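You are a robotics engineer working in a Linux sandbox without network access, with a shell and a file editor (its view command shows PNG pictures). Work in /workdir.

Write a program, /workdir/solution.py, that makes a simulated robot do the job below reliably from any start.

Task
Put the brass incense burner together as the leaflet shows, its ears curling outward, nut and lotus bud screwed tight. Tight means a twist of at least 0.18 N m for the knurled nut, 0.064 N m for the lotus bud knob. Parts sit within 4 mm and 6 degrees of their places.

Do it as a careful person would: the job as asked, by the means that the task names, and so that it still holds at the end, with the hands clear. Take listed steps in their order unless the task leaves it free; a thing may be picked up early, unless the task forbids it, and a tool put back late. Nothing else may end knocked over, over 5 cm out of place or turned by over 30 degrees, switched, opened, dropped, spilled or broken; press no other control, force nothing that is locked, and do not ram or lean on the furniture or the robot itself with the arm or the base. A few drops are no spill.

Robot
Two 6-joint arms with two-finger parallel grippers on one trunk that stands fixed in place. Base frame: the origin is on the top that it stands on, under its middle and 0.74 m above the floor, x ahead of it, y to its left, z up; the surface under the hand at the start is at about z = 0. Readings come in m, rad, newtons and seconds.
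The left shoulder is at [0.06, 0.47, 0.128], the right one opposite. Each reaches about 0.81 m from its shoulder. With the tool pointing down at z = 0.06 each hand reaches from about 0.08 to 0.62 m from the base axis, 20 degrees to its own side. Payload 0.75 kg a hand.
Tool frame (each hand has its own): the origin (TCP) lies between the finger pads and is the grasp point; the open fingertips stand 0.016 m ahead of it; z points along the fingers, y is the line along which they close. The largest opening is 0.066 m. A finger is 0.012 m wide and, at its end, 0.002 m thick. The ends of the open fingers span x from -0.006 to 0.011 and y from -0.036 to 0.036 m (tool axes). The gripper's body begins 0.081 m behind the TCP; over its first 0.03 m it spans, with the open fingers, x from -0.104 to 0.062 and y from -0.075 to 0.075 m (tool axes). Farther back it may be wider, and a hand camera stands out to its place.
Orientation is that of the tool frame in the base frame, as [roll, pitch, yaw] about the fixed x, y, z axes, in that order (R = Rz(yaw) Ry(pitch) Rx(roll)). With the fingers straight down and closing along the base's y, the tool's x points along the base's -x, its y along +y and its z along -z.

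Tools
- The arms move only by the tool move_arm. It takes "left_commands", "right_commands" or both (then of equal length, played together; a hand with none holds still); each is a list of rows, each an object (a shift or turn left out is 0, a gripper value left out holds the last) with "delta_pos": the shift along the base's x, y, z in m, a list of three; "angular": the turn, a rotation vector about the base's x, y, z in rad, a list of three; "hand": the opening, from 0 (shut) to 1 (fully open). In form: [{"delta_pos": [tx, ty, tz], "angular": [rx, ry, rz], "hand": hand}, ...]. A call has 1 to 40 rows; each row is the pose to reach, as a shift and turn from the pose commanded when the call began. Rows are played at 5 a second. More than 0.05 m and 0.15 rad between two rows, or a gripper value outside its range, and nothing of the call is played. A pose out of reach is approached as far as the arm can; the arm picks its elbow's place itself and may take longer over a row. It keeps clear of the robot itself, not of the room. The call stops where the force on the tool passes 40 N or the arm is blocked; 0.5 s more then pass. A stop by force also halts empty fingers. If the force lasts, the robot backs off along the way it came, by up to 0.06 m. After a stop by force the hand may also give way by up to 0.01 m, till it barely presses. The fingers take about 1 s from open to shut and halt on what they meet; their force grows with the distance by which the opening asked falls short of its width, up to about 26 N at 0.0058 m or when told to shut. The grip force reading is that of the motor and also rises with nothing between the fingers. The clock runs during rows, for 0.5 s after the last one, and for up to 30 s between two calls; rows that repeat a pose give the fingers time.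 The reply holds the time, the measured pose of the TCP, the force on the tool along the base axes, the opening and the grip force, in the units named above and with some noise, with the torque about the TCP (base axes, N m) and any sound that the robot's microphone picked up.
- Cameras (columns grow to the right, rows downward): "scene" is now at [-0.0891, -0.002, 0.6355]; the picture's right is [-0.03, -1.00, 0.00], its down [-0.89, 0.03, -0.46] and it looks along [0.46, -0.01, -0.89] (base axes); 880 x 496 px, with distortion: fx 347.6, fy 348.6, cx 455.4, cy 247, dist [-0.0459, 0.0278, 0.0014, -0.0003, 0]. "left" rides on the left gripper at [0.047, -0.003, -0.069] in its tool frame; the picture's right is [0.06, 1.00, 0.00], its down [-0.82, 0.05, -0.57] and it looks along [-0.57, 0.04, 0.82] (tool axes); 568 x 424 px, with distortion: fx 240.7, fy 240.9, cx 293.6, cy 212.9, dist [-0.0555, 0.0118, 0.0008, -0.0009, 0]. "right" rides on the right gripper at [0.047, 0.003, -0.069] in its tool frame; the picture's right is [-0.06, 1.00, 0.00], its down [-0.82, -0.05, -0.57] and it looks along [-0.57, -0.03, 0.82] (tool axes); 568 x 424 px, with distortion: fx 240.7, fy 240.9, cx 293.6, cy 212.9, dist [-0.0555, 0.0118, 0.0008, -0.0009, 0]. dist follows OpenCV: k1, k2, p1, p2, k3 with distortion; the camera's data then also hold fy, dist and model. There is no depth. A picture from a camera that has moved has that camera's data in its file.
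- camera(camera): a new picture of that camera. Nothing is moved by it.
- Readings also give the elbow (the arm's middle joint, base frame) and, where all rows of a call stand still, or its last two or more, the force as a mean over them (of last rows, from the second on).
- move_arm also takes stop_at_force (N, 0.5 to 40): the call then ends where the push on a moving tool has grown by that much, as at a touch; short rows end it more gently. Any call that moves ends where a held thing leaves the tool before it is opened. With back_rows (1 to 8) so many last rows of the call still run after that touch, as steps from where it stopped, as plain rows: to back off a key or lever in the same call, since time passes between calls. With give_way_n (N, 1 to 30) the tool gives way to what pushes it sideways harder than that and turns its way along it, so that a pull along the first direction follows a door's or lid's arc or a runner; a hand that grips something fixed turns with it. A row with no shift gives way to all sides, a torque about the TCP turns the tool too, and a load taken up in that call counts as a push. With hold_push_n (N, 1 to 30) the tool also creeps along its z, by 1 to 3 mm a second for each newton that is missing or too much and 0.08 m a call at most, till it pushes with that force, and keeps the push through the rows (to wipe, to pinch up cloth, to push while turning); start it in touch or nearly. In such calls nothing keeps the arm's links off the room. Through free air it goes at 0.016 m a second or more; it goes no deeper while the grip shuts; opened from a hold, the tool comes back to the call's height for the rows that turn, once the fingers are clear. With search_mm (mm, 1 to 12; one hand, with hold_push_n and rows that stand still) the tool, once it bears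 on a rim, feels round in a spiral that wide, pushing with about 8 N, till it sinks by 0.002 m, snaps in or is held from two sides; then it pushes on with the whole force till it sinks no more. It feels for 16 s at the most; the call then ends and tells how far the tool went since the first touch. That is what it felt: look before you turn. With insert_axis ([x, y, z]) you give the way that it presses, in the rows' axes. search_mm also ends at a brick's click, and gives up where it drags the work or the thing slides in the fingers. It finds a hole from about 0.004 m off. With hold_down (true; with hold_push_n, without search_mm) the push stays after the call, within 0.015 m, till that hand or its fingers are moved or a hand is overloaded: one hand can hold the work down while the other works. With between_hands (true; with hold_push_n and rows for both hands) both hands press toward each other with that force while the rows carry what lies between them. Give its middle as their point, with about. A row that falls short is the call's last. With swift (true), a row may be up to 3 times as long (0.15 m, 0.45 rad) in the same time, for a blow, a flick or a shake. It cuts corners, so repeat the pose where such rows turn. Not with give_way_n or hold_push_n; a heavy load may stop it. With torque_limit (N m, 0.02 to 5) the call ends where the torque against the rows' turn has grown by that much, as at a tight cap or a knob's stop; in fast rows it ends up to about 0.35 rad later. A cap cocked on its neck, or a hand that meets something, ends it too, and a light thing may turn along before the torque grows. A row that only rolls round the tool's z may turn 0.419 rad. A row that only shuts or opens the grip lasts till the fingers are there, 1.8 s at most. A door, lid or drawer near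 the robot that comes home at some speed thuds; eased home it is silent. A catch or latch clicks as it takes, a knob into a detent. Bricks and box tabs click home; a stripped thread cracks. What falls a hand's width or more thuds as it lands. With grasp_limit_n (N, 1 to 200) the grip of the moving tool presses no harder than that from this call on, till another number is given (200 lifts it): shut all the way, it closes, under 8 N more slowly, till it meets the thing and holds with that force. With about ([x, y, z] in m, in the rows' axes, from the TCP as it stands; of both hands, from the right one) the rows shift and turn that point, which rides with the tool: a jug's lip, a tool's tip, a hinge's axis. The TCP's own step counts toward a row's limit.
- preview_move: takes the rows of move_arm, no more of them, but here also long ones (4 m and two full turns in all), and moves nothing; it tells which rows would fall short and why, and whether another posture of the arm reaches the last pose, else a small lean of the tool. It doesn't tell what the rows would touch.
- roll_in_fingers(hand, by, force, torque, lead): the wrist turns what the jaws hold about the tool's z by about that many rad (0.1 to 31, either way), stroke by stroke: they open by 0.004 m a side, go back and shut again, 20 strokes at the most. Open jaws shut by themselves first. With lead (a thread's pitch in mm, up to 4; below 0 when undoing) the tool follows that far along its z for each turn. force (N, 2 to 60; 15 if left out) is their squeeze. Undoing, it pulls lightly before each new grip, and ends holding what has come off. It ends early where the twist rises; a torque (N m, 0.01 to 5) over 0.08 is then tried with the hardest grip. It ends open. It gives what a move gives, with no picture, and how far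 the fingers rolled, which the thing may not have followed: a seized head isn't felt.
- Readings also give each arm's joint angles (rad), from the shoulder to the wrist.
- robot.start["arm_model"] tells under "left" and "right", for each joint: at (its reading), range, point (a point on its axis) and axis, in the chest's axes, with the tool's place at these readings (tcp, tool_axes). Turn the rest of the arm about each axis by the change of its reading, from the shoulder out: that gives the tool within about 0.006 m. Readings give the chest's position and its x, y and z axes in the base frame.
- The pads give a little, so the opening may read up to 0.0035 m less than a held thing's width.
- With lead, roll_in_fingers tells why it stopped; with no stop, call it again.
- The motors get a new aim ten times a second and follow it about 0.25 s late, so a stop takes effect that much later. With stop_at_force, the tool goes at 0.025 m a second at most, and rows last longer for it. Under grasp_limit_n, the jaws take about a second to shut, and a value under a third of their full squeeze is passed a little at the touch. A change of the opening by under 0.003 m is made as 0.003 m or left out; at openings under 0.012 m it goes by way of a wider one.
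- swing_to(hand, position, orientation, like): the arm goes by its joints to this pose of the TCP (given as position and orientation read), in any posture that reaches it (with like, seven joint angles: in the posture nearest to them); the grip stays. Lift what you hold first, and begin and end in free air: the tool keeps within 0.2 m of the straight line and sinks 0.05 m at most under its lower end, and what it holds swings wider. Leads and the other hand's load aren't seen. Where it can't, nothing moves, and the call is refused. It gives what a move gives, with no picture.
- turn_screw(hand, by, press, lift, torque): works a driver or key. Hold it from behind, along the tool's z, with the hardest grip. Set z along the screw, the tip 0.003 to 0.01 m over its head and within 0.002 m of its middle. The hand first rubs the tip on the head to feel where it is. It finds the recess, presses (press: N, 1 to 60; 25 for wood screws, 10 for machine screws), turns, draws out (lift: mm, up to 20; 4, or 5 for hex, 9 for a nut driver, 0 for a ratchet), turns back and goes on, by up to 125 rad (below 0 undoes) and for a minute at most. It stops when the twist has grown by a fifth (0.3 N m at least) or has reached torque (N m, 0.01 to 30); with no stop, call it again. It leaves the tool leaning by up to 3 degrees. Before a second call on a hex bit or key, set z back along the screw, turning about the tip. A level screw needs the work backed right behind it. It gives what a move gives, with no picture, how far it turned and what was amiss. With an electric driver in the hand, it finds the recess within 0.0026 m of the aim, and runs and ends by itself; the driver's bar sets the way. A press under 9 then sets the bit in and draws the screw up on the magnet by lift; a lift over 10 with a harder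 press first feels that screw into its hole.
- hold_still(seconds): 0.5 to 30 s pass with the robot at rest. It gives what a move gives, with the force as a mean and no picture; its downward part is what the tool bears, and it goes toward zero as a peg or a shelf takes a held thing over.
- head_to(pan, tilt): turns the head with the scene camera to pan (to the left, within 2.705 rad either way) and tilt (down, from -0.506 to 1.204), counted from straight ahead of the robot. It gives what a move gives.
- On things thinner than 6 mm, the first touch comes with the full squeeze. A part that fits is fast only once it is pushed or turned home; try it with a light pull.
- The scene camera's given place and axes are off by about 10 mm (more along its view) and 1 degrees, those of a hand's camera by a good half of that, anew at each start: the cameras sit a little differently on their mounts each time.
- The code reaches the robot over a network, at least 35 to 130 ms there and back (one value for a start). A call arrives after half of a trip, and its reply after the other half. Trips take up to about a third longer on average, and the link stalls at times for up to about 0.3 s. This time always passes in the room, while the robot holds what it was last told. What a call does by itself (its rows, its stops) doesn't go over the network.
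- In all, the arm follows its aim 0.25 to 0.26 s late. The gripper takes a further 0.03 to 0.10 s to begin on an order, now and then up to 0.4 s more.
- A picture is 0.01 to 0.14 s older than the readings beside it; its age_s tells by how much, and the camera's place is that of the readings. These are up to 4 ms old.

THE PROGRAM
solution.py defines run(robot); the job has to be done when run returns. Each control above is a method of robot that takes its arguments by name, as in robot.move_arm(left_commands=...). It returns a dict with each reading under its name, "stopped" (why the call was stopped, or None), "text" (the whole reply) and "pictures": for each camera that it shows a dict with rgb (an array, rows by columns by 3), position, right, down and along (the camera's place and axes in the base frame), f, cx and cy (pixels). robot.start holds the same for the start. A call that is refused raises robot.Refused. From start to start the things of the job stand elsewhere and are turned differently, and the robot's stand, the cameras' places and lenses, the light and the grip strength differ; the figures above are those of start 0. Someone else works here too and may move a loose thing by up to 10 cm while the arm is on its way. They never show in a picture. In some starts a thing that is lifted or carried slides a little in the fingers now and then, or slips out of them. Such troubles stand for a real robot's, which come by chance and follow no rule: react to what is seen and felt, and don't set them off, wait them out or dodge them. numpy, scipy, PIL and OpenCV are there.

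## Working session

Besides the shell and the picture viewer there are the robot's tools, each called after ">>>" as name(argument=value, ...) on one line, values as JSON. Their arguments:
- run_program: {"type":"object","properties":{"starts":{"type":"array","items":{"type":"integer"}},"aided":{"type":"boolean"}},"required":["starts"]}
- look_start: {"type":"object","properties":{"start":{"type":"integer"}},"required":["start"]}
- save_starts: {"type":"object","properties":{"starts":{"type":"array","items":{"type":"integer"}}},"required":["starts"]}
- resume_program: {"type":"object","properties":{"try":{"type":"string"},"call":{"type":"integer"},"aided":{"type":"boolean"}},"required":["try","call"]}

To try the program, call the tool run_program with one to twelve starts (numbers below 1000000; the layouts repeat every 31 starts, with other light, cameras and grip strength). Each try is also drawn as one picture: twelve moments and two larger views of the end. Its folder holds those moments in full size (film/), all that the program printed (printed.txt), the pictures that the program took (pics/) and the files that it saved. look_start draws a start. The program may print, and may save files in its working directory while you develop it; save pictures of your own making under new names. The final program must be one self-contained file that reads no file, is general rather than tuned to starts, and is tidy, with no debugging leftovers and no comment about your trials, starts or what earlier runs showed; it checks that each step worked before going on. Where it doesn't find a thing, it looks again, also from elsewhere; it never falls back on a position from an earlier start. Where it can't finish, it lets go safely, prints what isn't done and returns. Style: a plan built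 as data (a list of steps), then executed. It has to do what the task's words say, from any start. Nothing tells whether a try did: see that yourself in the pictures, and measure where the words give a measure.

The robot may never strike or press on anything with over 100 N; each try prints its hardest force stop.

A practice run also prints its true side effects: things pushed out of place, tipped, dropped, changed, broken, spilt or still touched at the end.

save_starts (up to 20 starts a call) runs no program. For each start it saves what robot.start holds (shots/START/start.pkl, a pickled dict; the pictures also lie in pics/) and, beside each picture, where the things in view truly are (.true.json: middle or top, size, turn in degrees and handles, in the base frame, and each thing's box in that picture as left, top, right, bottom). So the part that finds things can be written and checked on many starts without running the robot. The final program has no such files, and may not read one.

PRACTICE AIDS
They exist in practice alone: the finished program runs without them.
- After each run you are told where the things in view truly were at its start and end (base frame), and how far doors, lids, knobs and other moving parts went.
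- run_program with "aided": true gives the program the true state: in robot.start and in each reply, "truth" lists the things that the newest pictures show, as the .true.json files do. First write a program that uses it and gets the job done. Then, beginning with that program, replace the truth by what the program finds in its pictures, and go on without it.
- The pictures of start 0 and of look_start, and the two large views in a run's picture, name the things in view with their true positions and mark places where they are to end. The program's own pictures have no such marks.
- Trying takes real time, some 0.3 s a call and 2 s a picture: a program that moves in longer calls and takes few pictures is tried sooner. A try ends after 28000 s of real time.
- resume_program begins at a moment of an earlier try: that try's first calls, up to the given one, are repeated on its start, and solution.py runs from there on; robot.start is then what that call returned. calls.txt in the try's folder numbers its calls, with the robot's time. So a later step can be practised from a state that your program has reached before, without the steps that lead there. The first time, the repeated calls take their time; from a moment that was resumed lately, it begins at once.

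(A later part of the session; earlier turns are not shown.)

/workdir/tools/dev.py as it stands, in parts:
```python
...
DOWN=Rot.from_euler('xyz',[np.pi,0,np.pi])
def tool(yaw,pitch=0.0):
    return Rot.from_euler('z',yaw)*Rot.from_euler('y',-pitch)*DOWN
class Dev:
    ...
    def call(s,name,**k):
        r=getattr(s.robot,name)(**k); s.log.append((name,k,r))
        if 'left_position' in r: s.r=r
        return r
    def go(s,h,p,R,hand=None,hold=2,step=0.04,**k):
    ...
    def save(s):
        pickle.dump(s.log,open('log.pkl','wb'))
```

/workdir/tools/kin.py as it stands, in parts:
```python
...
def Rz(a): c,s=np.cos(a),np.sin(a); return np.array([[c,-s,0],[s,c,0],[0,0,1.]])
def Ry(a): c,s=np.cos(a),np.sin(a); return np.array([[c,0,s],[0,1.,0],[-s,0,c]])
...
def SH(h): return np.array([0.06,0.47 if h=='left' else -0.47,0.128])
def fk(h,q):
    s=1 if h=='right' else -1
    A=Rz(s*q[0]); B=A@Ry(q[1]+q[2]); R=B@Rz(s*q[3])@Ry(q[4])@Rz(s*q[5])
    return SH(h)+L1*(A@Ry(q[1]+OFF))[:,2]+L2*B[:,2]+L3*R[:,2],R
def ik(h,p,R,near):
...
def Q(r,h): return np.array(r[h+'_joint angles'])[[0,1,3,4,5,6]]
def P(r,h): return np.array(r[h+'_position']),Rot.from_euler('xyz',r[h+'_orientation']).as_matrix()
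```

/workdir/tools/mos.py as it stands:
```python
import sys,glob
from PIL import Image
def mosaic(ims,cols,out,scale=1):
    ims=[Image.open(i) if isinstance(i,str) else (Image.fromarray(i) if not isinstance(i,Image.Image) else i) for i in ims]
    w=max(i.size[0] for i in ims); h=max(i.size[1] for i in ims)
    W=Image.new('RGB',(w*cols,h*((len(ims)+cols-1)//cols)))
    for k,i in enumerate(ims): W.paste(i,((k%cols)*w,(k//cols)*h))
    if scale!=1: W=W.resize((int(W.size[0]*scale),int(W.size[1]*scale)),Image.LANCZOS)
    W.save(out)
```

```bash
cd /workdir; cat tools/dev.py tools/kin.py > solution.py; cat >> solution.py <<'E'
def run(robot):
    np.set_printoptions(precision=1,suppress=True,linewidth=200)
    d=Dev(robot); h='right'
    r=d.call('preview_move',right_commands=[{'delta_pos':[0,0,0.3]}]); print(r['text']); print({k:v for k,v in r.items() if k not in('text','truth','pictures')})
    d.go('left',[0.25,0.35,0.25],DOWN)
    p0=np.array([0.22,-0.03,0.16]); R0=tool(1.0)
    r=d.call('swing_to',hand=h,position=list(p0),orientation=list(R0.as_euler('xyz'))); print(r['t'],[l for l in r['text'].split('\n') if not l.startswith(('left_','right_','t:','chest','head'))])
    d.cmd[h]=(p0,R0)
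    def rep(tag):
        r=d.r; q=Q(r,h); pm,Rm=P(r,h); qc=ik(h,d.cmd[h][0],d.cmd[h][1].as_matrix(),q); qm=ik(h,pm,Rm,q)
        print(tag,r['t'],'p',(pm-p0)*1e3,'qm-qc',(qm-qc)*1e3,'qm-q0',(qm-q0)*1e3,'F',r[h+'_wrist_force'])
    q0=ik(h,p0,R0.as_matrix(),Q(d.r,h))
    rep('swing')
    for k in range(3): d.call('hold_still',seconds=2); rep('hold')
    for j in range(6):
        for s in [8,16,24,32,40,48,40,32,24,16,8,0,-8,-16,0] if j in(1,2) else [4,8,12,16,20,16,12,8,4,0,-4,0]:
            q=q0.copy(); q[j]+=s*1e-3
            p,R=fk(h,q); d.go(h,p,Rot.from_matrix(R),hold=1); rep(f'j{j} {s}')
    d.save()
E
```

```text
(no output)
```

>>> run_program(starts=[0])

```text
start 0: the program ran to its end; ended at 87 s after 84 calls; force stops 0; side effects: none; picture: runs/007_start0/film.png
truly, at the start (base frame, m): burner foot middle [0.181, -0.047, 0.04], turned 111.0 degrees; burner stem middle [0.399, -0.427, 0.018], turned 64.0 degrees; burner bowl middle [0.182, 0.143, 0.028], turned -93.0 degrees; burner ear middle [0.187, 0.3, 0.05], turned -102.0 degrees; burner ear middle [0.204, 0.377, 0.05], turned 78.0 degrees; burner neck middle [0.337, -0.226, 0.014], turned -102.0 degrees; copper ash cup middle [0.282, -0.368, 0.018], turned 109.0 degrees; burner lid middle [0.456, 0.251, 0.037], turned 105.0 degrees; knurled nut middle [0.108, -0.239, 0.013], turned -2.0 degrees; lotus bud knob middle [0.424, 0.134, 0.013], turned -170.0 degrees; leaflet middle [0.58, -0.165, 0.133], turned -94.0 degrees; ear stand middle [0.195, 0.339, 0.014], turned -102.0 degrees
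truly, at the end (base frame, m): burner foot middle [0.181, -0.047, 0.04], turned 111.0 degrees; burner stem middle [0.399, -0.427, 0.018], turned 64.0 degrees; burner bowl middle [0.182, 0.143, 0.028], turned -93.0 degrees; burner ear middle [0.187, 0.3, 0.05], turned -102.0 degrees; burner ear middle [0.204, 0.377, 0.05], turned 78.0 degrees; burner neck middle [0.337, -0.226, 0.014], turned -102.0 degrees; copper ash cup middle [0.282, -0.368, 0.018], turned 109.0 degrees; burner lid middle [0.456, 0.251, 0.037], turned 105.0 degrees; knurled nut middle [0.108, -0.239, 0.013], turned -2.0 degrees; lotus bud knob middle [0.424, 0.134, 0.013], turned -170.0 degrees; ear stand middle [0.195, 0.339, 0.014], turned -102.0 degrees; leaflet middle [0.58, -0.165, 0.133], turned -94.0 degrees
6 -1.2  2.5  1.8] qm-q0 [ 0.7 21.4  7.6 -1.2 22.5  1.8] F [-0.8, -1.0, -1.0]
j4 16 69.7 p [ -1.5  -4.5 -11.9] qm-qc [ 0.1 22.4  5.3 -0.9  4.7  1.3] qm-q0 [ 0.1 22.4  5.3 -0.9 20.7  1.3] F [-0.7, -1.4, -0.7]
j4 12 70.6 p [ -1.3  -4.2 -11.8] qm-qc [-0.4 22.8  4.3 -0.2  8.1  0.8] qm-q0 [-0.4 22.8  4.3 -0.2 20.1  0.8] F [-2.1, -3.3, -1.4]
j4 8 71.6 p [ -1.   -3.  -11.8] qm-qc [ 0.5 22.3  4.9 -1.7  5.2  1.9] qm-q0 [ 0.5 22.3  4.9 -1.7 13.2  1.9] F [-0.1, -1.8, -1.7]
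j4 4 72.6 p [ -0.5  -1.6 -12. ] qm-qc [ 0.4 22.5  5.1 -1.3  1.5  1.8] qm-q0 [ 0.4 22.5  5.1 -1.3  5.5  1.8] F [1.1, 4.5, 1.7]
j4 0 73.5 p [ -0.4  -1.6 -11.9] qm-qc [-0.5 20.8  7.4  0.2  2.5  0.8] qm-q0 [-0.5 20.8  7.4  0.2  2.5  0.8] F [-2.4, -8.2, -3.9]
j4 -4 74.5 p [ -0.1  -0.5 -11.6] qm-qc [ 0.3 20.6  6.7 -1.1  1.6  1.7] qm-q0 [ 0.3 20.6  6.7 -1.1 -2.4  1.7] F [1.2, 1.3, 1.0]
j4 0 75.5 p [ -0.1  -0.5 -11.6] qm-qc [ 0.3 20.6  6.7 -1.1 -2.4  1.7] qm-q0 [ 0.3 20.6  6.7 -1.1 -2.4  1.7] F [0.2, 1.8, 0.2]
j5 4 76.5 p [ -0.2  -0.5 -11.6] qm-qc [ 0.5 20.4  6.9 -1.2 -2.4 -4. ] qm-q0 [ 0.5 20.4  6.9 -1.2 -2.4 -0. ] F [1.9, 5.1, 1.7]
j5 8 77.4 p [ -0.2  -0.5 -11.7] qm-qc [ 0.8 21.4  5.7 -1.7 -1.  -0.8] qm-q0 [ 0.8 21.4  5.7 -1.7 -1.   7.2] F [1.7, 5.5, 1.9]
j5 12 78.4 p [ -0.2  -0.5 -11.7] qm-qc [ 0.8 21.4  5.7 -1.7 -1.  -4.8] qm-q0 [ 0.8 21.4  5.7 -1.7 -1.   7.2] F [2.5, 4.4, 2.0]
j5 16 79.4 p [ -0.2  -0.6 -11.8] qm-qc [ 0.8 20.3  7.7 -1.8 -2.9 -4.8] qm-q0 [ 0.8 20.3  7.7 -1.8 -2.9 11.2] F [2.3, 6.1, 1.5]
j5 20 80.3 p [ -0.2  -0.6 -11.8] qm-qc [ 0.3 20.2  8.  -0.8 -3.2 -4.3] qm-q0 [ 0.3 20.2  8.  -0.8 -3.2 15.7] F [2.1, 2.0, -0.4]
j5 16 81.3 p [ -0.2  -0.6 -11.7] qm-qc [ 0.3 20.1  7.7 -0.8 -2.9 -0.3] qm-q0 [ 0.3 20.1  7.7 -0.8 -2.9 15.7] F [-0.1, 0.2, -1.1]
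j5 12 82.3 p [ -0.2  -0.6 -11.7] qm-qc [ 0.3 20.1  7.7 -0.8 -2.9  3.7] qm-q0 [ 0.3 20.1  7.7 -0.8 -2.9 15.7] F [0.8, 1.8, -0.1]
j5 8 83.2 p [ -0.2  -0.6 -11.6] qm-qc [ 0.2 20.8  6.3 -0.6 -1.2  4.6] qm-q0 [ 0.2 20.8  6.3 -0.6 -1.2 12.6] F [1.2, 2.2, 0.0]
j5 4 84.2 p [ -0.2  -0.6 -11.6] qm-qc [ 0.2 20.8  6.3 -0.6 -1.2  8.6] qm-q0 [ 0.2 20.8  6.3 -0.6 -1.2 12.6] F [1.1, 2.4, -0.2]
j5 0 85.2 p [ -0.2  -0.6 -11.5] qm-qc [ 0.3 20.8  6.  -0.8 -0.9  6.7] qm-q0 [ 0.3 20.8  6.  -0.8 -0.9  6.7] F [0.7, 2.3, 0.3]
j5 -4 86.1 p [ -0.2  -0.6 -11.5] qm-qc [ 0.7 20.9  5.8 -1.8 -0.6  7.2] qm-q0 [ 0.7 20.9  5.8 -1.8 -0.6  3.2] F [-0.9, 0.1, -0.7]
j5 0 87.1 p [ -0.2  -0.5 -11.4] qm-qc [ 0.8 21.2  4.9 -1.8 -0.1  3.3] qm-q0 [ 0.8 21.2  4.9 -1.8 -0.1  3.3] F [0.7, 1.7, -0.6]
```

```bash
cd /workdir; head -5 runs/007_start0/printed.txt | cut -c1-400; grep -E "^(swing|hold|j0|j1|j2|j3)" runs/007_start0/printed.txt | sed 's/qm-q0.*F/F/' | cut -c1-110
```

```text
right hand would fall short: row 1 (row 1: joint 5 at its end (1 is at the shoulder); short by 0.168 m and 0.0 rad; no clear posture reaches the last pose from here)
{'stopped': None, 'right hand would fall short': 'row 1 (row 1: joint 5 at its end (1 is at the shoulder); short by 0.168 m and 0.0 rad; no clear posture reaches the last pose from here)'}
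3.7 []
swing 3.7 p [ 0.4 -4.8 -5.5] qm-qc [-4.5  4.5 11.5  0.3  9.6  7.9] qm-q0 [-4.5  4.5 11.5  0.3  9.6  7.9] F [-5.0, -14.5, -3.7]
hold 6.2 p [ 0.7 -2.1 -5.6] qm-qc [-3.6  5.7  9.8  1.6 -1.5  3.6] qm-q0 [-3.6  5.7  9.8  1.6 -1.5  3.6] F [-1.0, -4.3, 1.5]
swing 3.7 p [ 0.4 -4.8 -5.5] qm-qc [-4.5  4.5 11.5  0.3  9.6  7.9] F [-5.0, -14.5, -3.7]
hold 6.2 p [ 0.7 -2.1 -5.6] qm-qc [-3.6  5.7  9.8  1.6 -1.5  3.6] F [-1.0, -4.3, 1.5]
hold 8.8 p [ 0.6 -1.9 -5.8] qm-qc [-3.3  6.4  9.5  1.6 -1.8  4. ] F [-1.2, -3.9, 0.7]
hold 11.3 p [ 0.5 -1.7 -6. ] qm-qc [-2.9  7.   9.1  1.6 -2.2  2.3] F [-1.0, -3.9, 1.2]
j0 4 12.3 p [-0.9 -1.1 -6.2] qm-qc [-3.7  7.4  9.2  1.6 -2.6  3.6] F [-0.7, -3.5, 1.9]
j0 8 13.3 p [-2.7 -0.4 -6.2] qm-qc [-1.4  8.4  7.6 -3.3 -0.9  3.2] F [-2.6, -10.4, -2.8]
j0 12 14.3 p [-3.7  0.1 -6.3] qm-qc [-4.1  7.  10.2 -0.9 -4.7  0.3] F [0.6, -0.2, 2.0]
j0 16 15.2 p [-5.6  1.1 -6.6] qm-qc [-3.6  8.3  9.2 -0.8 -4.9  1.9] F [0.7, -1.4, 1.7]
j0 20 16.2 p [-8.1  1.5 -6.8] qm-qc [-2.4  8.1 10.1 -0.4 -3.7  2. ] F [-2.0, -7.4, -1.0]
j0 16 17.2 p [-7.6  0.7 -6.6] qm-qc [ 0.6  8.4  9.1 -1.8  0.4 -1.9] F [-4.4, -10.8, -3.7]
j0 12 18.1 p [-7.   1.  -6.8] qm-qc [ 3.8  8.  10.2 -2.4 -3.4  0.4] F [-0.5, 2.0, 2.5]
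j0 8 19.1 p [-6.1  0.9 -6.6] qm-qc [ 5.9  8.7  8.5 -2.4 -2.3  0.5] F [-1.6, -3.7, 0.8]
j0 4 20.1 p [-3.7  0.  -6.8] qm-qc [ 3.6  8.3  9.8 -0.4 -3.7  1. ] F [-1.5, -6.5, -0.3]
j0 0 21.0 p [-2.1 -0.5 -6.8] qm-qc [ 4.   8.5  9.5 -0.4 -3.5  0.5] F [-4.8, -8.7, -2.6]
j0 -4 22.0 p [-0.9 -0.6 -6.9] qm-qc [ 5.7  8.3 10.2 -0.9 -5.9  0.2] F [-1.0, 0.0, 2.7]
j0 0 23.0 p [-0.9 -0.5 -7. ] qm-qc [ 1.8  8.7  9.9 -0.8 -6.   5.2] F [-2.1, -6.8, -1.3]
j1 8 23.9 p [-1.1 -1.1 -7.1] qm-qc [ 2.2  1.6  8.8 -1.8 -1.6  5.7] F [-3.8, -7.5, 0.1]
j1 16 24.9 p [ -0.8  -1.2 -12.1] qm-qc [0.6 5.8 6.5 0.3 2.4 3.9] F [-5.2, -13.2, -3.5]
j1 24 25.9 p [ -0.9  -0.8 -14.4] qm-qc [ 1.6  2.5  6.9 -0.9  0.8  5. ] F [-2.5, -7.0, -0.3]
j1 32 26.9 p [ -0.9  -0.6 -19.7] qm-qc [ 1.6  5.7  7.  -0.4  0.6  4.8] F [-5.2, -12.8, -4.4]
j1 40 27.8 p [ -0.6  -0.2 -21.6] qm-qc [ 0.9  2.6  5.7  0.3 -0.1  6. ] F [-1.2, -2.1, 2.1]
j1 48 28.8 p [ -0.3  -0.1 -26.3] qm-qc [ 0.6  3.   8.2 -0.1 -3.8  5.6] F [-2.3, -5.9, 1.3]
j1 40 29.8 p [ -0.2  -0.4 -26.3] qm-qc [ 0.8 11.8  6.9 -1.6 -0.9  5.9] F [-1.6, -4.1, -0.2]
j1 32 30.7 p [ -0.2  -0.4 -26.2] qm-qc [ 0.8 19.8  6.7 -1.6 -0.6  5.9] F [-0.5, -1.9, -0.5]
j1 24 31.7 p [  0.2  -0.7 -25.8] qm-qc [-0.  28.7  4.  -2.1  3.3  5.2] F [-1.3, -1.1, -2.1]
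j1 16 32.7 p [  0.1  -0.6 -24.7] qm-qc [ 0.3 36.3  0.8 -2.1  6.8  5.4] F [-3.3, -7.8, -6.2]
j1 8 33.6 p [  0.2   0.9 -24.5] qm-qc [ 0.7 44.   0.4 -1.   0.1  0.9] F [5.1, 14.4, 2.2]
j1 0 34.6 p [  0.1   0.5 -20.7] qm-qc [ 0.4 43.3  1.4 -0.6  0.5  0.7] F [4.8, 14.8, 1.8]
j1 -8 35.6 p [  0.1   0.5 -16.7] qm-qc [ 0.4 42.7  1.5 -0.6 -0.2  0.8] F [3.9, 14.6, 0.9]
j1 -16 36.6 p [  0.    0.4 -13.4] qm-qc [ 0.6 42.   4.1 -0.7 -3.3 -0. ] F [5.0, 16.8, 2.7]
j1 0 37.5 p [  0.1   0.6 -13.6] qm-qc [ 0.7 25.4  5.6 -1.1 -6.2  1.1] F [1.5, 4.5, -0.1]
j2 8 38.5 p [  0.   -0.8 -14.9] qm-qc [ 0.2 25.6  1.8 -1.8 -4.3 -0.4] F [3.7, 11.3, 3.5]
j2 16 39.5 p [ -1.6  -3.1 -18.3] qm-qc [ 0.6 25.8  5.3  0.9 -4.2 -0.3] F [2.6, 9.9, 2.0]
j2 24 40.5 p [ -1.6  -4.8 -20. ] qm-qc [ 0.1 24.8  4.7 -1.  -5.1 -0.6] F [3.6, 10.7, 2.3]
j2 32 41.4 p [ -1.7  -6.2 -21.5] qm-qc [-0.4 25.2  1.3 -1.6 -3.8 -0.2] F [3.7, 10.9, 4.4]
j2 40 42.4 p [ -2.9  -7.8 -24.1] qm-qc [ 0.1 25.3  2.2  0.1 -5.  -0.9] F [4.4, 10.6, 3.7]
j2 48 43.4 p [ -3.2  -9.6 -25.9] qm-qc [ 0.3 25.4  0.5 -2.2 -3.7  0.4] F [3.4, 10.7, 4.2]
j2 40 44.3 p [ -3.4 -10.1 -26.5] qm-qc [ 0.2 25.2 10.9 -1.8 -4.  -0.8] F [1.0, 4.3, 0.5]
j2 32 45.3 p [ -3.   -9.4 -24.5] qm-qc [ 0.2 24.9 12.6 -2.4 -0.2  0.3] F [-3.4, -9.7, -5.6]
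j2 24 46.3 p [ -3.2  -8.2 -23.8] qm-qc [ 0.2 24.8 18.1  0.6 -2.4 -0.9] F [-1.9, -4.2, -3.5]
j2 16 47.3 p [ -2.6  -7.3 -22.2] qm-qc [ 0.1 24.3 21.4 -0.5 -2.1  0.2] F [-2.0, -6.9, -4.1]
j2 8 48.4 p [ -1.7  -4.1 -17.3] qm-qc [ 1.4 24.6 12.  -2.3  2.1  0.8] F [-2.4, -8.4, -6.0]
j2 0 49.3 p [ -2.   -3.4 -16.3] qm-qc [ 1.2 23.4 18.4  0.9  1.1  0.3] F [-1.8, -7.2, -5.5]
j2 -8 50.3 p [ -0.6  -0.1 -11.2] qm-qc [ 1.2 24.1  7.8 -0.2  4.9  1.6] F [-4.5, -8.1, -6.6]
j2 -16 51.3 p [  0.3   1.5 -11.1] qm-qc [ 1.8 24.4 14.8 -3.2 -3.   2.5] F [-2.0, -4.5, -4.2]
j2 0 52.2 p [  0.6   1.3 -11. ] qm-qc [ 1.1 24.  -0.9 -3.2 -2.9  1.7] F [2.9, 7.5, 2.2]
j3 4 53.2 p [ -0.1   0.2 -11. ] qm-qc [ 1.1 23.7 -0.2 -5.9  2.6  1.6] F [-0.2, -0.8, -1.4]
j3 8 54.2 p [ -1.3   0.6 -11. ] qm-qc [ 1.4 21.8  2.6 -4.2 -0.7  1.5] F [3.3, 7.9, 3.5]
j3 12 55.1 p [ -2.3   1.2 -11.2] qm-qc [ 0.7 23.   1.5 -0.8 -0.4  0.2] F [0.7, 2.5, 0.5]
j3 16 56.1 p [ -2.4   1.2 -11.2] qm-qc [ 0.9 22.9  1.7 -4.8 -0.4  0.4] F [1.3, 3.0, 0.8]
j3 20 57.1 p [ -3.7   1.5 -11.3] qm-qc [ 1.5 23.   2.  -3.4  0.1 -0.5] F [1.2, 2.7, 0.2]
j3 16 58.0 p [ -3.7   1.5 -11.3] qm-qc [ 1.5 23.   2.   0.6  0.1 -0.5] F [1.0, 3.2, 0.5]
j3 12 59.0 p [ -3.7   1.5 -11.3] qm-qc [ 1.5 23.   2.   4.6  0.1 -0.5] F [0.7, 3.5, 1.5]
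j3 8 60.0 p [ -2.3   0.8 -11.2] qm-qc [ 2.1 22.3  2.6 -0.7  0.1  0.9] F [1.4, 2.7, 1.1]
j3 4 61.0 p [ -2.3   0.8 -11.2] qm-qc [ 2.1 22.3  2.7  3.4  0.1  2.8] F [0.1, 3.1, 0.8]
j3 0 61.9 p [ -1.1   0.7 -12.8] qm-qc [ 2.4 22.9  7.   0.6 -6.4  1.7] F [3.9, 12.3, 4.5]
j3 -4 62.9 p [ -1.1   0.5 -13. ] qm-qc [ 2.1 23.7  6.3  5.1 -4.7  1.4] F [3.6, 11.3, 3.3]
j3 0 63.9 p [ -1.1   0.4 -13.1] qm-qc [ 2.  23.4  7.2  1.1 -5.2  1.3] F [4.3, 10.7, 2.3]
```

```bash
cd /workdir
cat > tools/dev.py <<'E'
import numpy as np, pickle
from scipy.spatial.transform import Rotation as Rot
np.set_printoptions(precision=3,suppress=True,linewidth=200)
def tool(yaw,pitch=0.0,roll=0.0):
    return Rz(yaw)@Ry(np.pi-pitch)@Rz(roll)
def rv(R): return Rot.from_matrix(R).as_rotvec()
LO=np.array([-3.05,-1.8,0.25,-3.05,-1.83,-3.05]); HI=np.array([3.05,1.22,2.95,3.05,2.19,3.05])
class Dev:
    def __init__(s,robot):
        s.robot=robot; s.r=robot.start; s.log=[('start',None,robot.start)]
        s.cmd={h:P(s.r,h) for h in('left','right')}; s.truth={}
        s.note(robot.start)
    def note(s,r):
        seen={}
        for o in r.get('truth',[]):
            n=o['name'].split()[-1]; k=seen.get(n,0); seen[n]=k+1
            s.truth[n+('2' if k else '')]=o
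    def call(s,name,**k):
        r=getattr(s.robot,name)(**k); s.log.append((name,k,r)); s.note(r)
        if 'left_position' in r: s.r=r
        return r
    def play(s,h,poses,hand=None,hold=1,**k):
        poses=poses+poses[-1:]*hold
        for i in range(0,len(poses),40):
            p0,R0=s.cmd[h]
            rows=[{'delta_pos':list(p-p0),'angular':list(rv(R@R0.T))} for p,R in poses[i:i+40]]
            if hand is not None:
                for q in rows: q['hand']=hand
            r=s.call('move_arm',**{h+'_commands':rows},**k); s.cmd[h]=poses[i:i+40][-1]
            short=[l for l in r['text'].split('\n') if 'out of reach' in l]
            if r['stopped'] or short:
                print('STOP',r['stopped'],short); s.cmd[h]=P(r,h); break
        return r
    def go(s,h,p,R,hand=None,hold=1,step=0.04,**k):
        p0,R0=s.cmd[h]; d=np.array(p)-p0; w=rv(R@R0.T)
        n=int(max(np.linalg.norm(d)/step,np.linalg.norm(w)/0.13))+1
        return s.play(h,[(p0+d*(i+1)/n,Rot.from_rotvec(w*(i+1)/n).as_matrix()@R0) for i in range(n)],hand,hold,**k)
    def ok(s,h,p,R):
        q=ik(h,np.array(p,float),R,np.array([0,0,1.5,0,1.5,0]))
        return q if q is not None and (q>LO).all() and (q<HI).all() else None
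    def jgo(s,h,p,R,hand=None,hold=1):
        q0=ik(h,*s.cmd[h],Q(s.r,h)); q1=s.ok(h,p,R)
        if q1 is None: print('no ik',h,p); return None
        n=2
        while True:
            ps=[fk(h,q0+(q1-q0)*i/n) for i in range(n+1)]
            if all(np.linalg.norm(a[0]-b[0])<0.045 and np.linalg.norm(rv(a[1]@b[1].T))<0.14 for a,b in zip(ps,ps[1:])): break
            n+=1
        for i in range(1,n+1,15): r=s.play(h,ps[i:i+15],hand,hold if i+15>n else 0)
        return r
    def settle(s,h,p,R,n=2):
        for i in range(n):
            pm,Rm=P(s.r,h); s.go(h,s.cmd[h][0]+(p-pm),R@Rm.T@s.cmd[h][1])
    def grip(s,h,v,**k):
        return s.play(h,[s.cmd[h]],v,2,**k)
    def shot(s,c,tag=None):
        r=s.call('camera',camera=c); s.log[-1]=('camera',dict(camera=c,tag=tag),dict(r,state={k:v for k,v in s.r.items() if k!='pictures'})); return r
    def save(s):
        pickle.dump(s.log,open('log.pkl','wb'))
E
cat tools/kin.py tools/dev.py > solution.py; cat >> solution.py <<'E'
def run(robot):
    d=Dev(robot)
    try: main(d)
    finally: d.save()
def main(d):
    other={'left':'right','right':'left'}
    home={'left':([0.3,0.3,0.22],tool(-0.6)),'right':([0.3,-0.3,0.22],tool(0.6))}
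    for h in home: d.jgo(h,*home[h])
    def show(h,n,off,z,yaw=None,width=1.0):
        sg=1 if h=='right' else -1; o=other[h]
        for it in range(2):
            d.shot('scene'); c=np.array(d.truth[n]['centre']); p=np.array([c[0]+off[0],c[1]+off[1],z])
            R=tool(np.arctan2(p[1]-SH(h)[1],p[0]-SH(h)[0]) if yaw is None else yaw)
            d.jgo(h,p+[0,0,0.12],R,hand=width); d.go(h,p+[0,0,0.05],R); d.settle(h,p+[0,0,0.05],R,1)
            if n!='stem': break
        d.shot(h,n+' above')
        d.go(h,d.cmd[h][0]-[0,0,0.05],d.cmd[h][1],step=0.02); d.settle(h,p,R,1); d.shot(h,n+' at')
        r=d.grip(h,0.0,grasp_limit_n=200); print(n,'width',r[h+'_gripper_width'],r[h+'_gripper_force'],r[h+'_position'],d.truth[n]['centre'])
        d.shot(h,n+' shut'); keep=d.cmd[h]
        d.go(h,d.cmd[h][0]+[0,0,0.14],d.cmd[h][1],step=0.03)
        d.jgo(h,[0.27,-sg*0.05,0.19],tool(sg*1.1))
        d.jgo(o,[0.285,sg*0.05,0.19],tool(-sg*1.3,1.0))
        d.shot(o,n+' side'); d.shot(h,n+' held'); print(' truth',d.truth[n],d.r[h+'_position'])
        d.go(h,[0.27,-sg*0.05,0.19],tool(sg*1.1)@Rz(sg*1.57)); d.shot(o,n+' side2')
        d.go(h,[0.27,-sg*0.05,0.19],tool(sg*1.1))
        d.jgo(h,[0.27,-sg*0.04,0.19],tool(sg*1.3,0.7)); d.shot(o,n+' under')
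        d.jgo(h,[0.27,-sg*0.04,0.19],tool(sg*1.3,1.3)); d.shot(o,n+' under2')
        d.jgo(o,*home[o])
        d.jgo(h,keep[0]+[0,0,0.14],keep[1]); d.go(h,keep[0]+[0,0,0.001],keep[1],step=0.02); d.grip(h,width)
        d.go(h,keep[0]+[0,0,0.14],keep[1]); d.jgo(h,*home[h])
    show('right','stem',[0,0],0.024)
    show('right','neck',[0,0],0.032)
    show('right','nut',[-0.007,0],0.021,yaw=0.0)
    show('left','lid',[0,0],0.066,yaw=-0.5)
    show('left','knob',[0,0],0.021,yaw=np.radians(10))
    show('left','bowl',[-0.0475,0.0],0.056,yaw=np.radians(-93),width=0.5)
    show('left','ear',[0,0],0.085,yaw=np.radians(-102),width=0.6)
E
```

```text
(no output)
```

>>> run_program(starts=[0], aided=true)

```text
start 0: the program ran to its end; ended at 301 s after 202 calls; force stops 1, the hardest at 40 N; side effects: none; picture: runs/008_start0/film.png
truly, at the start (base frame, m): burner foot middle [0.181, -0.047, 0.04], turned 111.0 degrees; burner stem middle [0.399, -0.427, 0.018], turned 64.0 degrees; burner bowl middle [0.182, 0.143, 0.028], turned -93.0 degrees; burner ear middle [0.187, 0.3, 0.05], turned -102.0 degrees; burner ear middle [0.204, 0.377, 0.05], turned 78.0 degrees; burner neck middle [0.337, -0.226, 0.014], turned -102.0 degrees; copper ash cup middle [0.282, -0.368, 0.018], turned 109.0 degrees; burner lid middle [0.456, 0.251, 0.037], turned 105.0 degrees; knurled nut middle [0.108, -0.239, 0.013], turned -2.0 degrees; lotus bud knob middle [0.424, 0.134, 0.013], turned -170.0 degrees; leaflet middle [0.58, -0.165, 0.133], turned -94.0 degrees; ear stand middle [0.195, 0.339, 0.014], turned -102.0 degrees
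truly, at the end (base frame, m): burner foot middle [0.181, -0.047, 0.04], turned 111.0 degrees; burner stem middle [0.503, -0.391, 0.018], turned 155.0 degrees; burner bowl middle [0.137, 0.213, 0.028], turned -87.0 degrees; burner ear middle [0.228, 0.207, 0.005], turned -41.0 degrees; burner ear middle [0.205, 0.378, 0.05], turned 77.0 degrees; burner neck middle [0.341, -0.23, 0.014], turned -101.0 degrees; copper ash cup middle [0.282, -0.368, 0.018], turned 109.0 degrees; burner lid middle [0.464, 0.253, 0.037], turned 100.0 degrees; knurled nut middle [0.107, -0.249, 0.013], turned -89.0 degrees; lotus bud knob middle [0.387, 0.015, 0.013], turned 46.0 degrees; ear stand middle [0.195, 0.34, 0.014], turned -103.0 degrees; leaflet middle [0.58, -0.165, 0.133], turned -94.0 degrees
ight hand out of reach, approached as far as the arm can: row 5 (row 5: the arm can't take that pose from this posture; short by 0.008 m and 0.122 rad)"]
STOP stopped in row 7 (right hand): the held thing left the tool; the commanded pose is now the measured one []
neck width 0.0565 25.6 [0.3361, -0.2263, 0.0288] [0.34, -0.229, 0.014]
 truth {'name': 'burner neck', 'centre': [0.278, -0.055, 0.172], 'size': [0.108, 0.108, 0.028], 'yaw': -79.0, 'tilt': 1, 'foot_top_z': [0.157, 0.188]} [0.273, -0.0505, 0.1858]
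nut width 0.025 26.2 [0.1012, -0.2404, 0.0172] [0.108, -0.249, 0.013]
 truth {'name': 'knurled nut', 'centre': [0.275, -0.057, 0.184], 'size': [0.027, 0.027, 0.039], 'yaw': -26.0, 'tilt': 90, 'foot_top_z': [0.165, 0.202]} [0.271, -0.052, 0.1868]
lid width 0.0208 25.9 [0.4553, 0.2506, 0.0648] [0.457, 0.252, 0.037]
 truth {'name': 'burner lid', 'centre': [0.27, 0.05, 0.153], 'size': [0.072, 0.072, 0.073], 'yaw': 71.0, 'tilt': 1, 'foot_top_z': [0.116, 0.19]} [0.2667, 0.0486, 0.1861]
STOP None ["left hand out of reach, approached as far as the arm can: row 5 (row 5: the arm can't take that pose from this posture; short by 0.008 m and 0.105 rad)"]
knob width 0.0253 25.9 [0.4229, 0.1331, 0.0198] [0.424, 0.135, 0.013]
 truth {'name': 'lotus bud knob', 'centre': [0.274, 0.052, 0.187], 'size': [0.027, 0.027, 0.042], 'yaw': 23.0, 'tilt': 91, 'foot_top_z': [0.171, 0.202]} [0.2717, 0.0502, 0.1928]
STOP None ["left hand out of reach, approached as far as the arm can: row 4 (row 4: the arm can't take that pose from this posture; short by 0.012 m and 0.07 rad)"]
STOP None ["left hand out of reach, approached as far as the arm can: row 1 (row 1: the arm can't take that pose from this posture; short by 0.016 m and 0.122 rad)"]
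STOP stopped in row 4 (left hand): the force on the tool passed its limit at 40 N (the readings are from after the stop); the commanded pose is now the measured one []
bowl width 0.0 20.1 [0.1314, 0.138, 0.0658] [0.14, 0.203, 0.035]
 truth {'name': 'burner bowl', 'centre': [0.137, 0.213, 0.028], 'size': [0.157, 0.112, 0.056], 'yaw': -87.0, 'tilt': 0, 'foot_top_z': [0.0, 0.056]} [0.2684, 0.0509, 0.1897]
ear width 0.008 26.1 [0.1869, 0.3002, 0.0844] [0.188, 0.3, 0.05]
STOP stopped in row 5 (left hand): the held thing left the tool; the commanded pose is now the measured one []
 truth {'name': 'burner ear', 'centre': [0.228, 0.207, 0.005], 'size': [0.039, 0.011, 0.085], 'yaw': -41.0, 'tilt': 90, 'foot_top_z': [-0.002, 0.012]} [0.2692, 0.052, 0.1866]
```

```bash
cd /workdir; head -8 runs/008_start0/printed.txt | cut -c1-260; python3 - <<'E'
import sys; sys.path.insert(0,'tools')
from mos import *
import pickle
from PIL import ImageDraw
L=pickle.load(open('runs/008_start0/log.pkl','rb'))
ims=[]
for i,(n,k,r) in enumerate(L):
    if n=='camera' and k['tag'] and k['tag'].split()[0] in('stem','neck','nut','lid','knob') and k['tag'].split()[1] in('side','side2','under','under2','held'):
        im=Image.fromarray(r['pictures'][k['camera']]['rgb']).rotate(180).crop((114,70,454,350))
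        ImageDraw.Draw(im).text((3,3),f"{i} {k['tag']}",fill=(255,255,255)); ims.append(im)
mosaic(ims,5,'view/a.png',1.0)
E
```

```text
stem width 0.049 25.8 [0.3964, -0.4282, 0.021] [0.4, -0.428, 0.018]
 truth {'name': 'burner stem', 'centre': [0.273, -0.056, 0.187], 'size': [0.05, 0.05, 0.036], 'yaw': 121.0, 'tilt': 2, 'foot_top_z': [0.169, 0.206]} [0.2688, -0.0507, 0.1878]
STOP None ["right hand out of reach, approached as far as the arm can: row 5 (row 5: the arm can't take that pose from this posture; short by 0.008 m and 0.122 rad)"]
STOP stopped in row 7 (right hand): the held thing left the tool; the commanded pose is now the measured one []
neck width 0.0565 25.6 [0.3361, -0.2263, 0.0288] [0.34, -0.229, 0.014]
 truth {'name': 'burner neck', 'centre': [0.278, -0.055, 0.172], 'size': [0.108, 0.108, 0.028], 'yaw': -79.0, 'tilt': 1, 'foot_top_z': [0.157, 0.188]} [0.273, -0.0505, 0.1858]
nut width 0.025 26.2 [0.1012, -0.2404, 0.0172] [0.108, -0.249, 0.013]
 truth {'name': 'knurled nut', 'centre': [0.275, -0.057, 0.184], 'size': [0.027, 0.027, 0.039], 'yaw': -26.0, 'tilt': 90, 'foot_top_z': [0.165, 0.202]} [0.271, -0.052, 0.1868]
```

View /workdir/view/a.png

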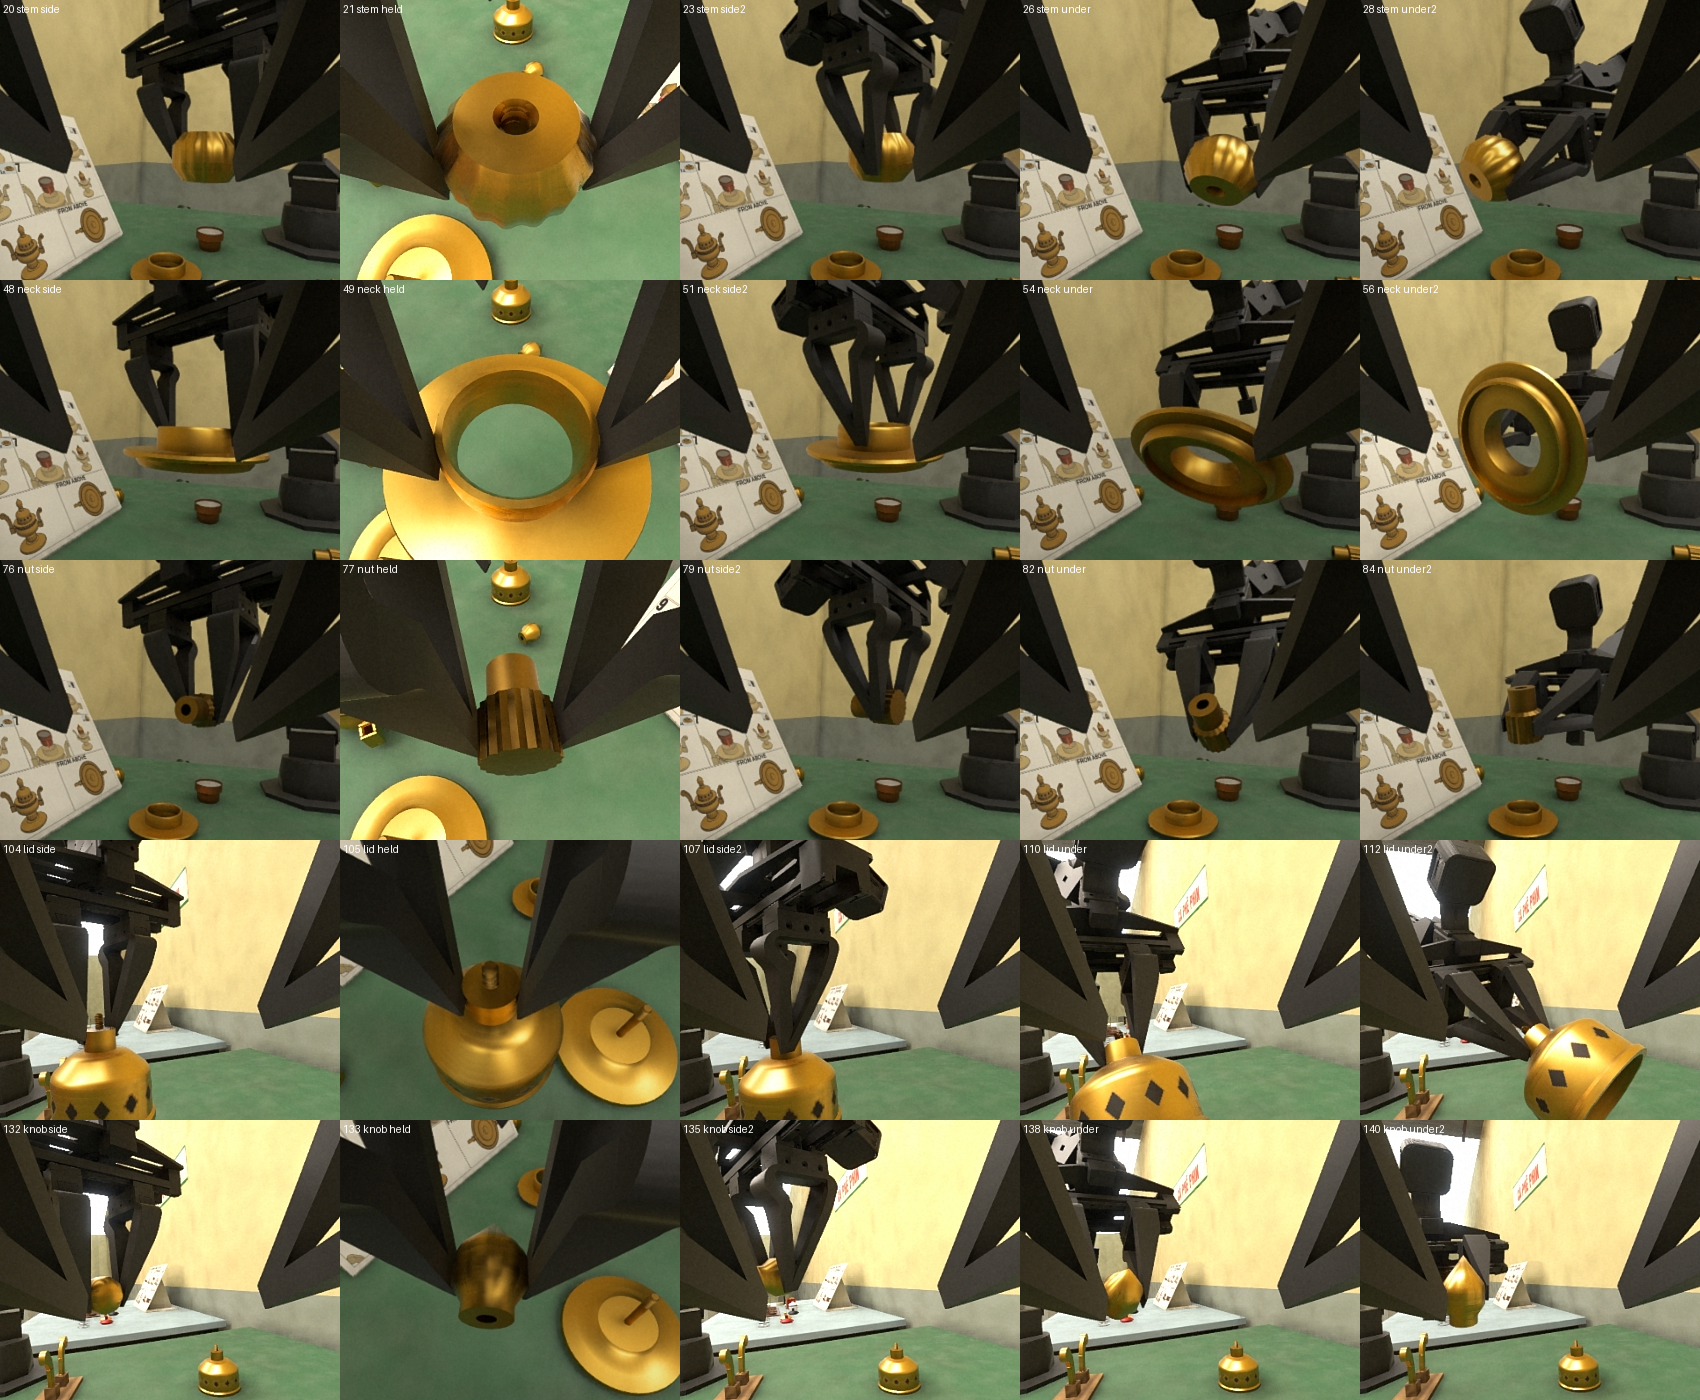

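```bash
cd /workdir; python3 - <<'E'
import sys; sys.path.insert(0,'tools')
from mos import *
import pickle,numpy as np
from PIL import ImageDraw
L=pickle.load(open('runs/008_start0/log.pkl','rb'))
def tr(r,n): 
    return [(o['centre'],o['tilt']) for o in r.get('truth',[]) if o['name'].endswith(n)][:1]
for a,b,n in((26,36,'stem'),(138,149,'knob'),(150,160,'bowl'),(180,192,'ear')):
  for i in range(a,b):
    nn,k,r=L[i]
    if nn=='move_arm':
        h='left' if 'left_commands' in k else 'right'
        print(i,h[0],r['t'],len(k[h+'_commands']),r[h+'_position'],r[h+'_gripper_width'],r[h+'_wrist_force'],(r['stopped'] or '')[:50],tr(r,n),[l[:60] for l in r['text'].split('\n') if 'sound' in l or 'heard' in l])
ims=[]
for i,(n,k,r) in enumerate(L):
    if n=='camera' and k['tag'] and k['tag'].split()[0] in('stem','bowl','ear','nut') and k['tag'].split()[1] in('above','at','shut'):
        im=Image.fromarray(r['pictures'][k['camera']]['rgb']).rotate(180).crop((84,100,484,424))
        ImageDraw.Draw(im).text((3,3),f"{i} {k['tag']}",fill=(255,255,255)); ims.append(im)
mosaic(ims,6,'view/a.png',0.75)
E
```

```text
27 r 34.0 8 [0.3206, -0.0453, 0.1729] 0.0483 [9.0, 13.0, -2.5]  [([0.327, -0.045, 0.173], 59)] []
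29 l 37.8 16 [0.2976, 0.2998, 0.2181] 0.066 [0.5, -0.6, -5.9]  [([0.324, -0.041, 0.176], 61)] []
30 r 41.0 13 [0.3919, -0.43, 0.1634] 0.048 [0.3, 0.1, -10.5]  [([0.396, -0.429, 0.159], 2)] []
31 r 43.5 8 [0.3961, -0.429, 0.0501] 0.0 [-1.1, -1.0, -0.2] stopped in row 7 (right hand): the held thing left [([0.503, -0.391, 0.018], 180)] ['heard: thud']
32 r 45.5 3 [0.3961, -0.4287, 0.0501] 0.0655 [0.6, -0.2, 1.0]  [([0.503, -0.391, 0.018], 180)] []
33 r 46.8 4 [0.398, -0.4259, 0.1475] 0.0655 [-0.2, -0.8, -8.0]  [([0.503, -0.391, 0.018], 180)] []
34 r 48.6 6 [0.3038, -0.2991, 0.2147] 0.0655 [5.2, 2.7, -4.1]  [([0.503, -0.391, 0.018], 180)] []
139 l 200.2 8 [0.2729, 0.0367, 0.195] 0.025 [4.6, -10.4, -3.2]  [([0.272, 0.029, 0.187], 14)] []
141 r 204.1 16 [0.3008, -0.2978, 0.2139] 0.066 [0.1, 1.3, -6.9]  [([0.271, 0.03, 0.187], 14)] []
142 l 205.7 16 [0.3697, 0.0489, 0.1855] 0.025 [-4.7, 8.5, -2.1]  [([0.37, 0.042, 0.177], 27)] []
143 l 206.5 13 [0.3702, 0.0491, 0.1856] 0.025 [-3.8, 6.4, 1.1]  [([0.371, 0.042, 0.177], 27)] []
144 l 208.5 3 [0.3702, 0.049, 0.1856] 0.066 [-0.2, -0.3, 0.9]  [([0.387, 0.015, 0.013], 90)] ['heard: thud']
145 l 211.7 13 [0.4228, 0.1309, 0.1412] 0.066 [-13.4, 10.4, -4.5]  [([0.387, 0.015, 0.013], 90)] []
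146 l 213.6 7 [0.3017, 0.2959, 0.2214] 0.066 [7.8, -6.7, 3.7]  [([0.387, 0.015, 0.013], 90)] []
148 l 216.1 9 [0.1368, 0.1446, 0.1851] 0.033 [1.3, 2.2, 3.0]  [([0.387, 0.015, 0.013], 90)] []
150 l 218.2 2 [0.1346, 0.1435, 0.1045] 0.033 [-0.7, -0.3, 3.8]  [([0.135, 0.201, 0.028], 0)] []
152 l 220.0 4 [0.134, 0.136, 0.0651] 0.0328 [-0.1, 0.4, 2.5] stopped in row 4 (left hand): the force on the too [([0.135, 0.2, 0.035], 18)] []
153 l 220.9 2 [0.1337, 0.1375, 0.0648] 0.033 [-1.8, -3.4, 7.4]  [([0.135, 0.201, 0.035], 17)] []
155 l 222.6 3 [0.1314, 0.138, 0.0658] 0.0 [-2.9, -2.0, 12.7]  [([0.14, 0.203, 0.035], 18)] []
157 l 224.4 6 [0.1336, 0.1414, 0.1892] 0.0 [1.0, -0.3, -6.4]  [([0.137, 0.213, 0.028], 0)] []
158 l 226.1 5 [0.268, 0.0511, 0.1898] 0.0 [-6.4, 11.0, -5.1]  [([0.137, 0.213, 0.028], 0)] []
159 r 229.9 16 [0.2874, -0.0487, 0.1928] 0.066 [1.9, -0.3, 4.1]  [([0.137, 0.213, 0.028], 0)] []
180 l 262.9 4 [0.1874, 0.3, 0.0849] 0.04 [-0.5, -1.4, 5.3]  [([0.187, 0.3, 0.05], 1)] []
181 l 263.8 2 [0.1873, 0.3001, 0.0847] 0.04 [-0.1, -0.9, 3.6]  [([0.187, 0.3, 0.05], 1)] []
183 l 265.4 3 [0.1869, 0.3002, 0.0844] 0.008 [0.2, 0.2, 2.7]  [([0.188, 0.3, 0.05], 1)] []
185 l 267.8 6 [0.1852, 0.3012, 0.2079] 0.0 [1.7, 0.5, 0.8] stopped in row 5 (left hand): the held thing left  [([0.228, 0.207, 0.005], 90)] []
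186 l 270.0 8 [0.2691, 0.0527, 0.186] 0.0 [-7.2, 13.4, -5.1]  [([0.228, 0.207, 0.005], 90)] []
187 r 273.7 16 [0.2884, -0.0475, 0.1877] 0.066 [2.0, 0.3, 5.0]  [([0.228, 0.207, 0.005], 90)] []
190 l 277.2 14 [0.2698, 0.0497, 0.1855] 0.0 [-4.1, 9.3, -2.9]  [([0.228, 0.207, 0.005], 90)] []
```

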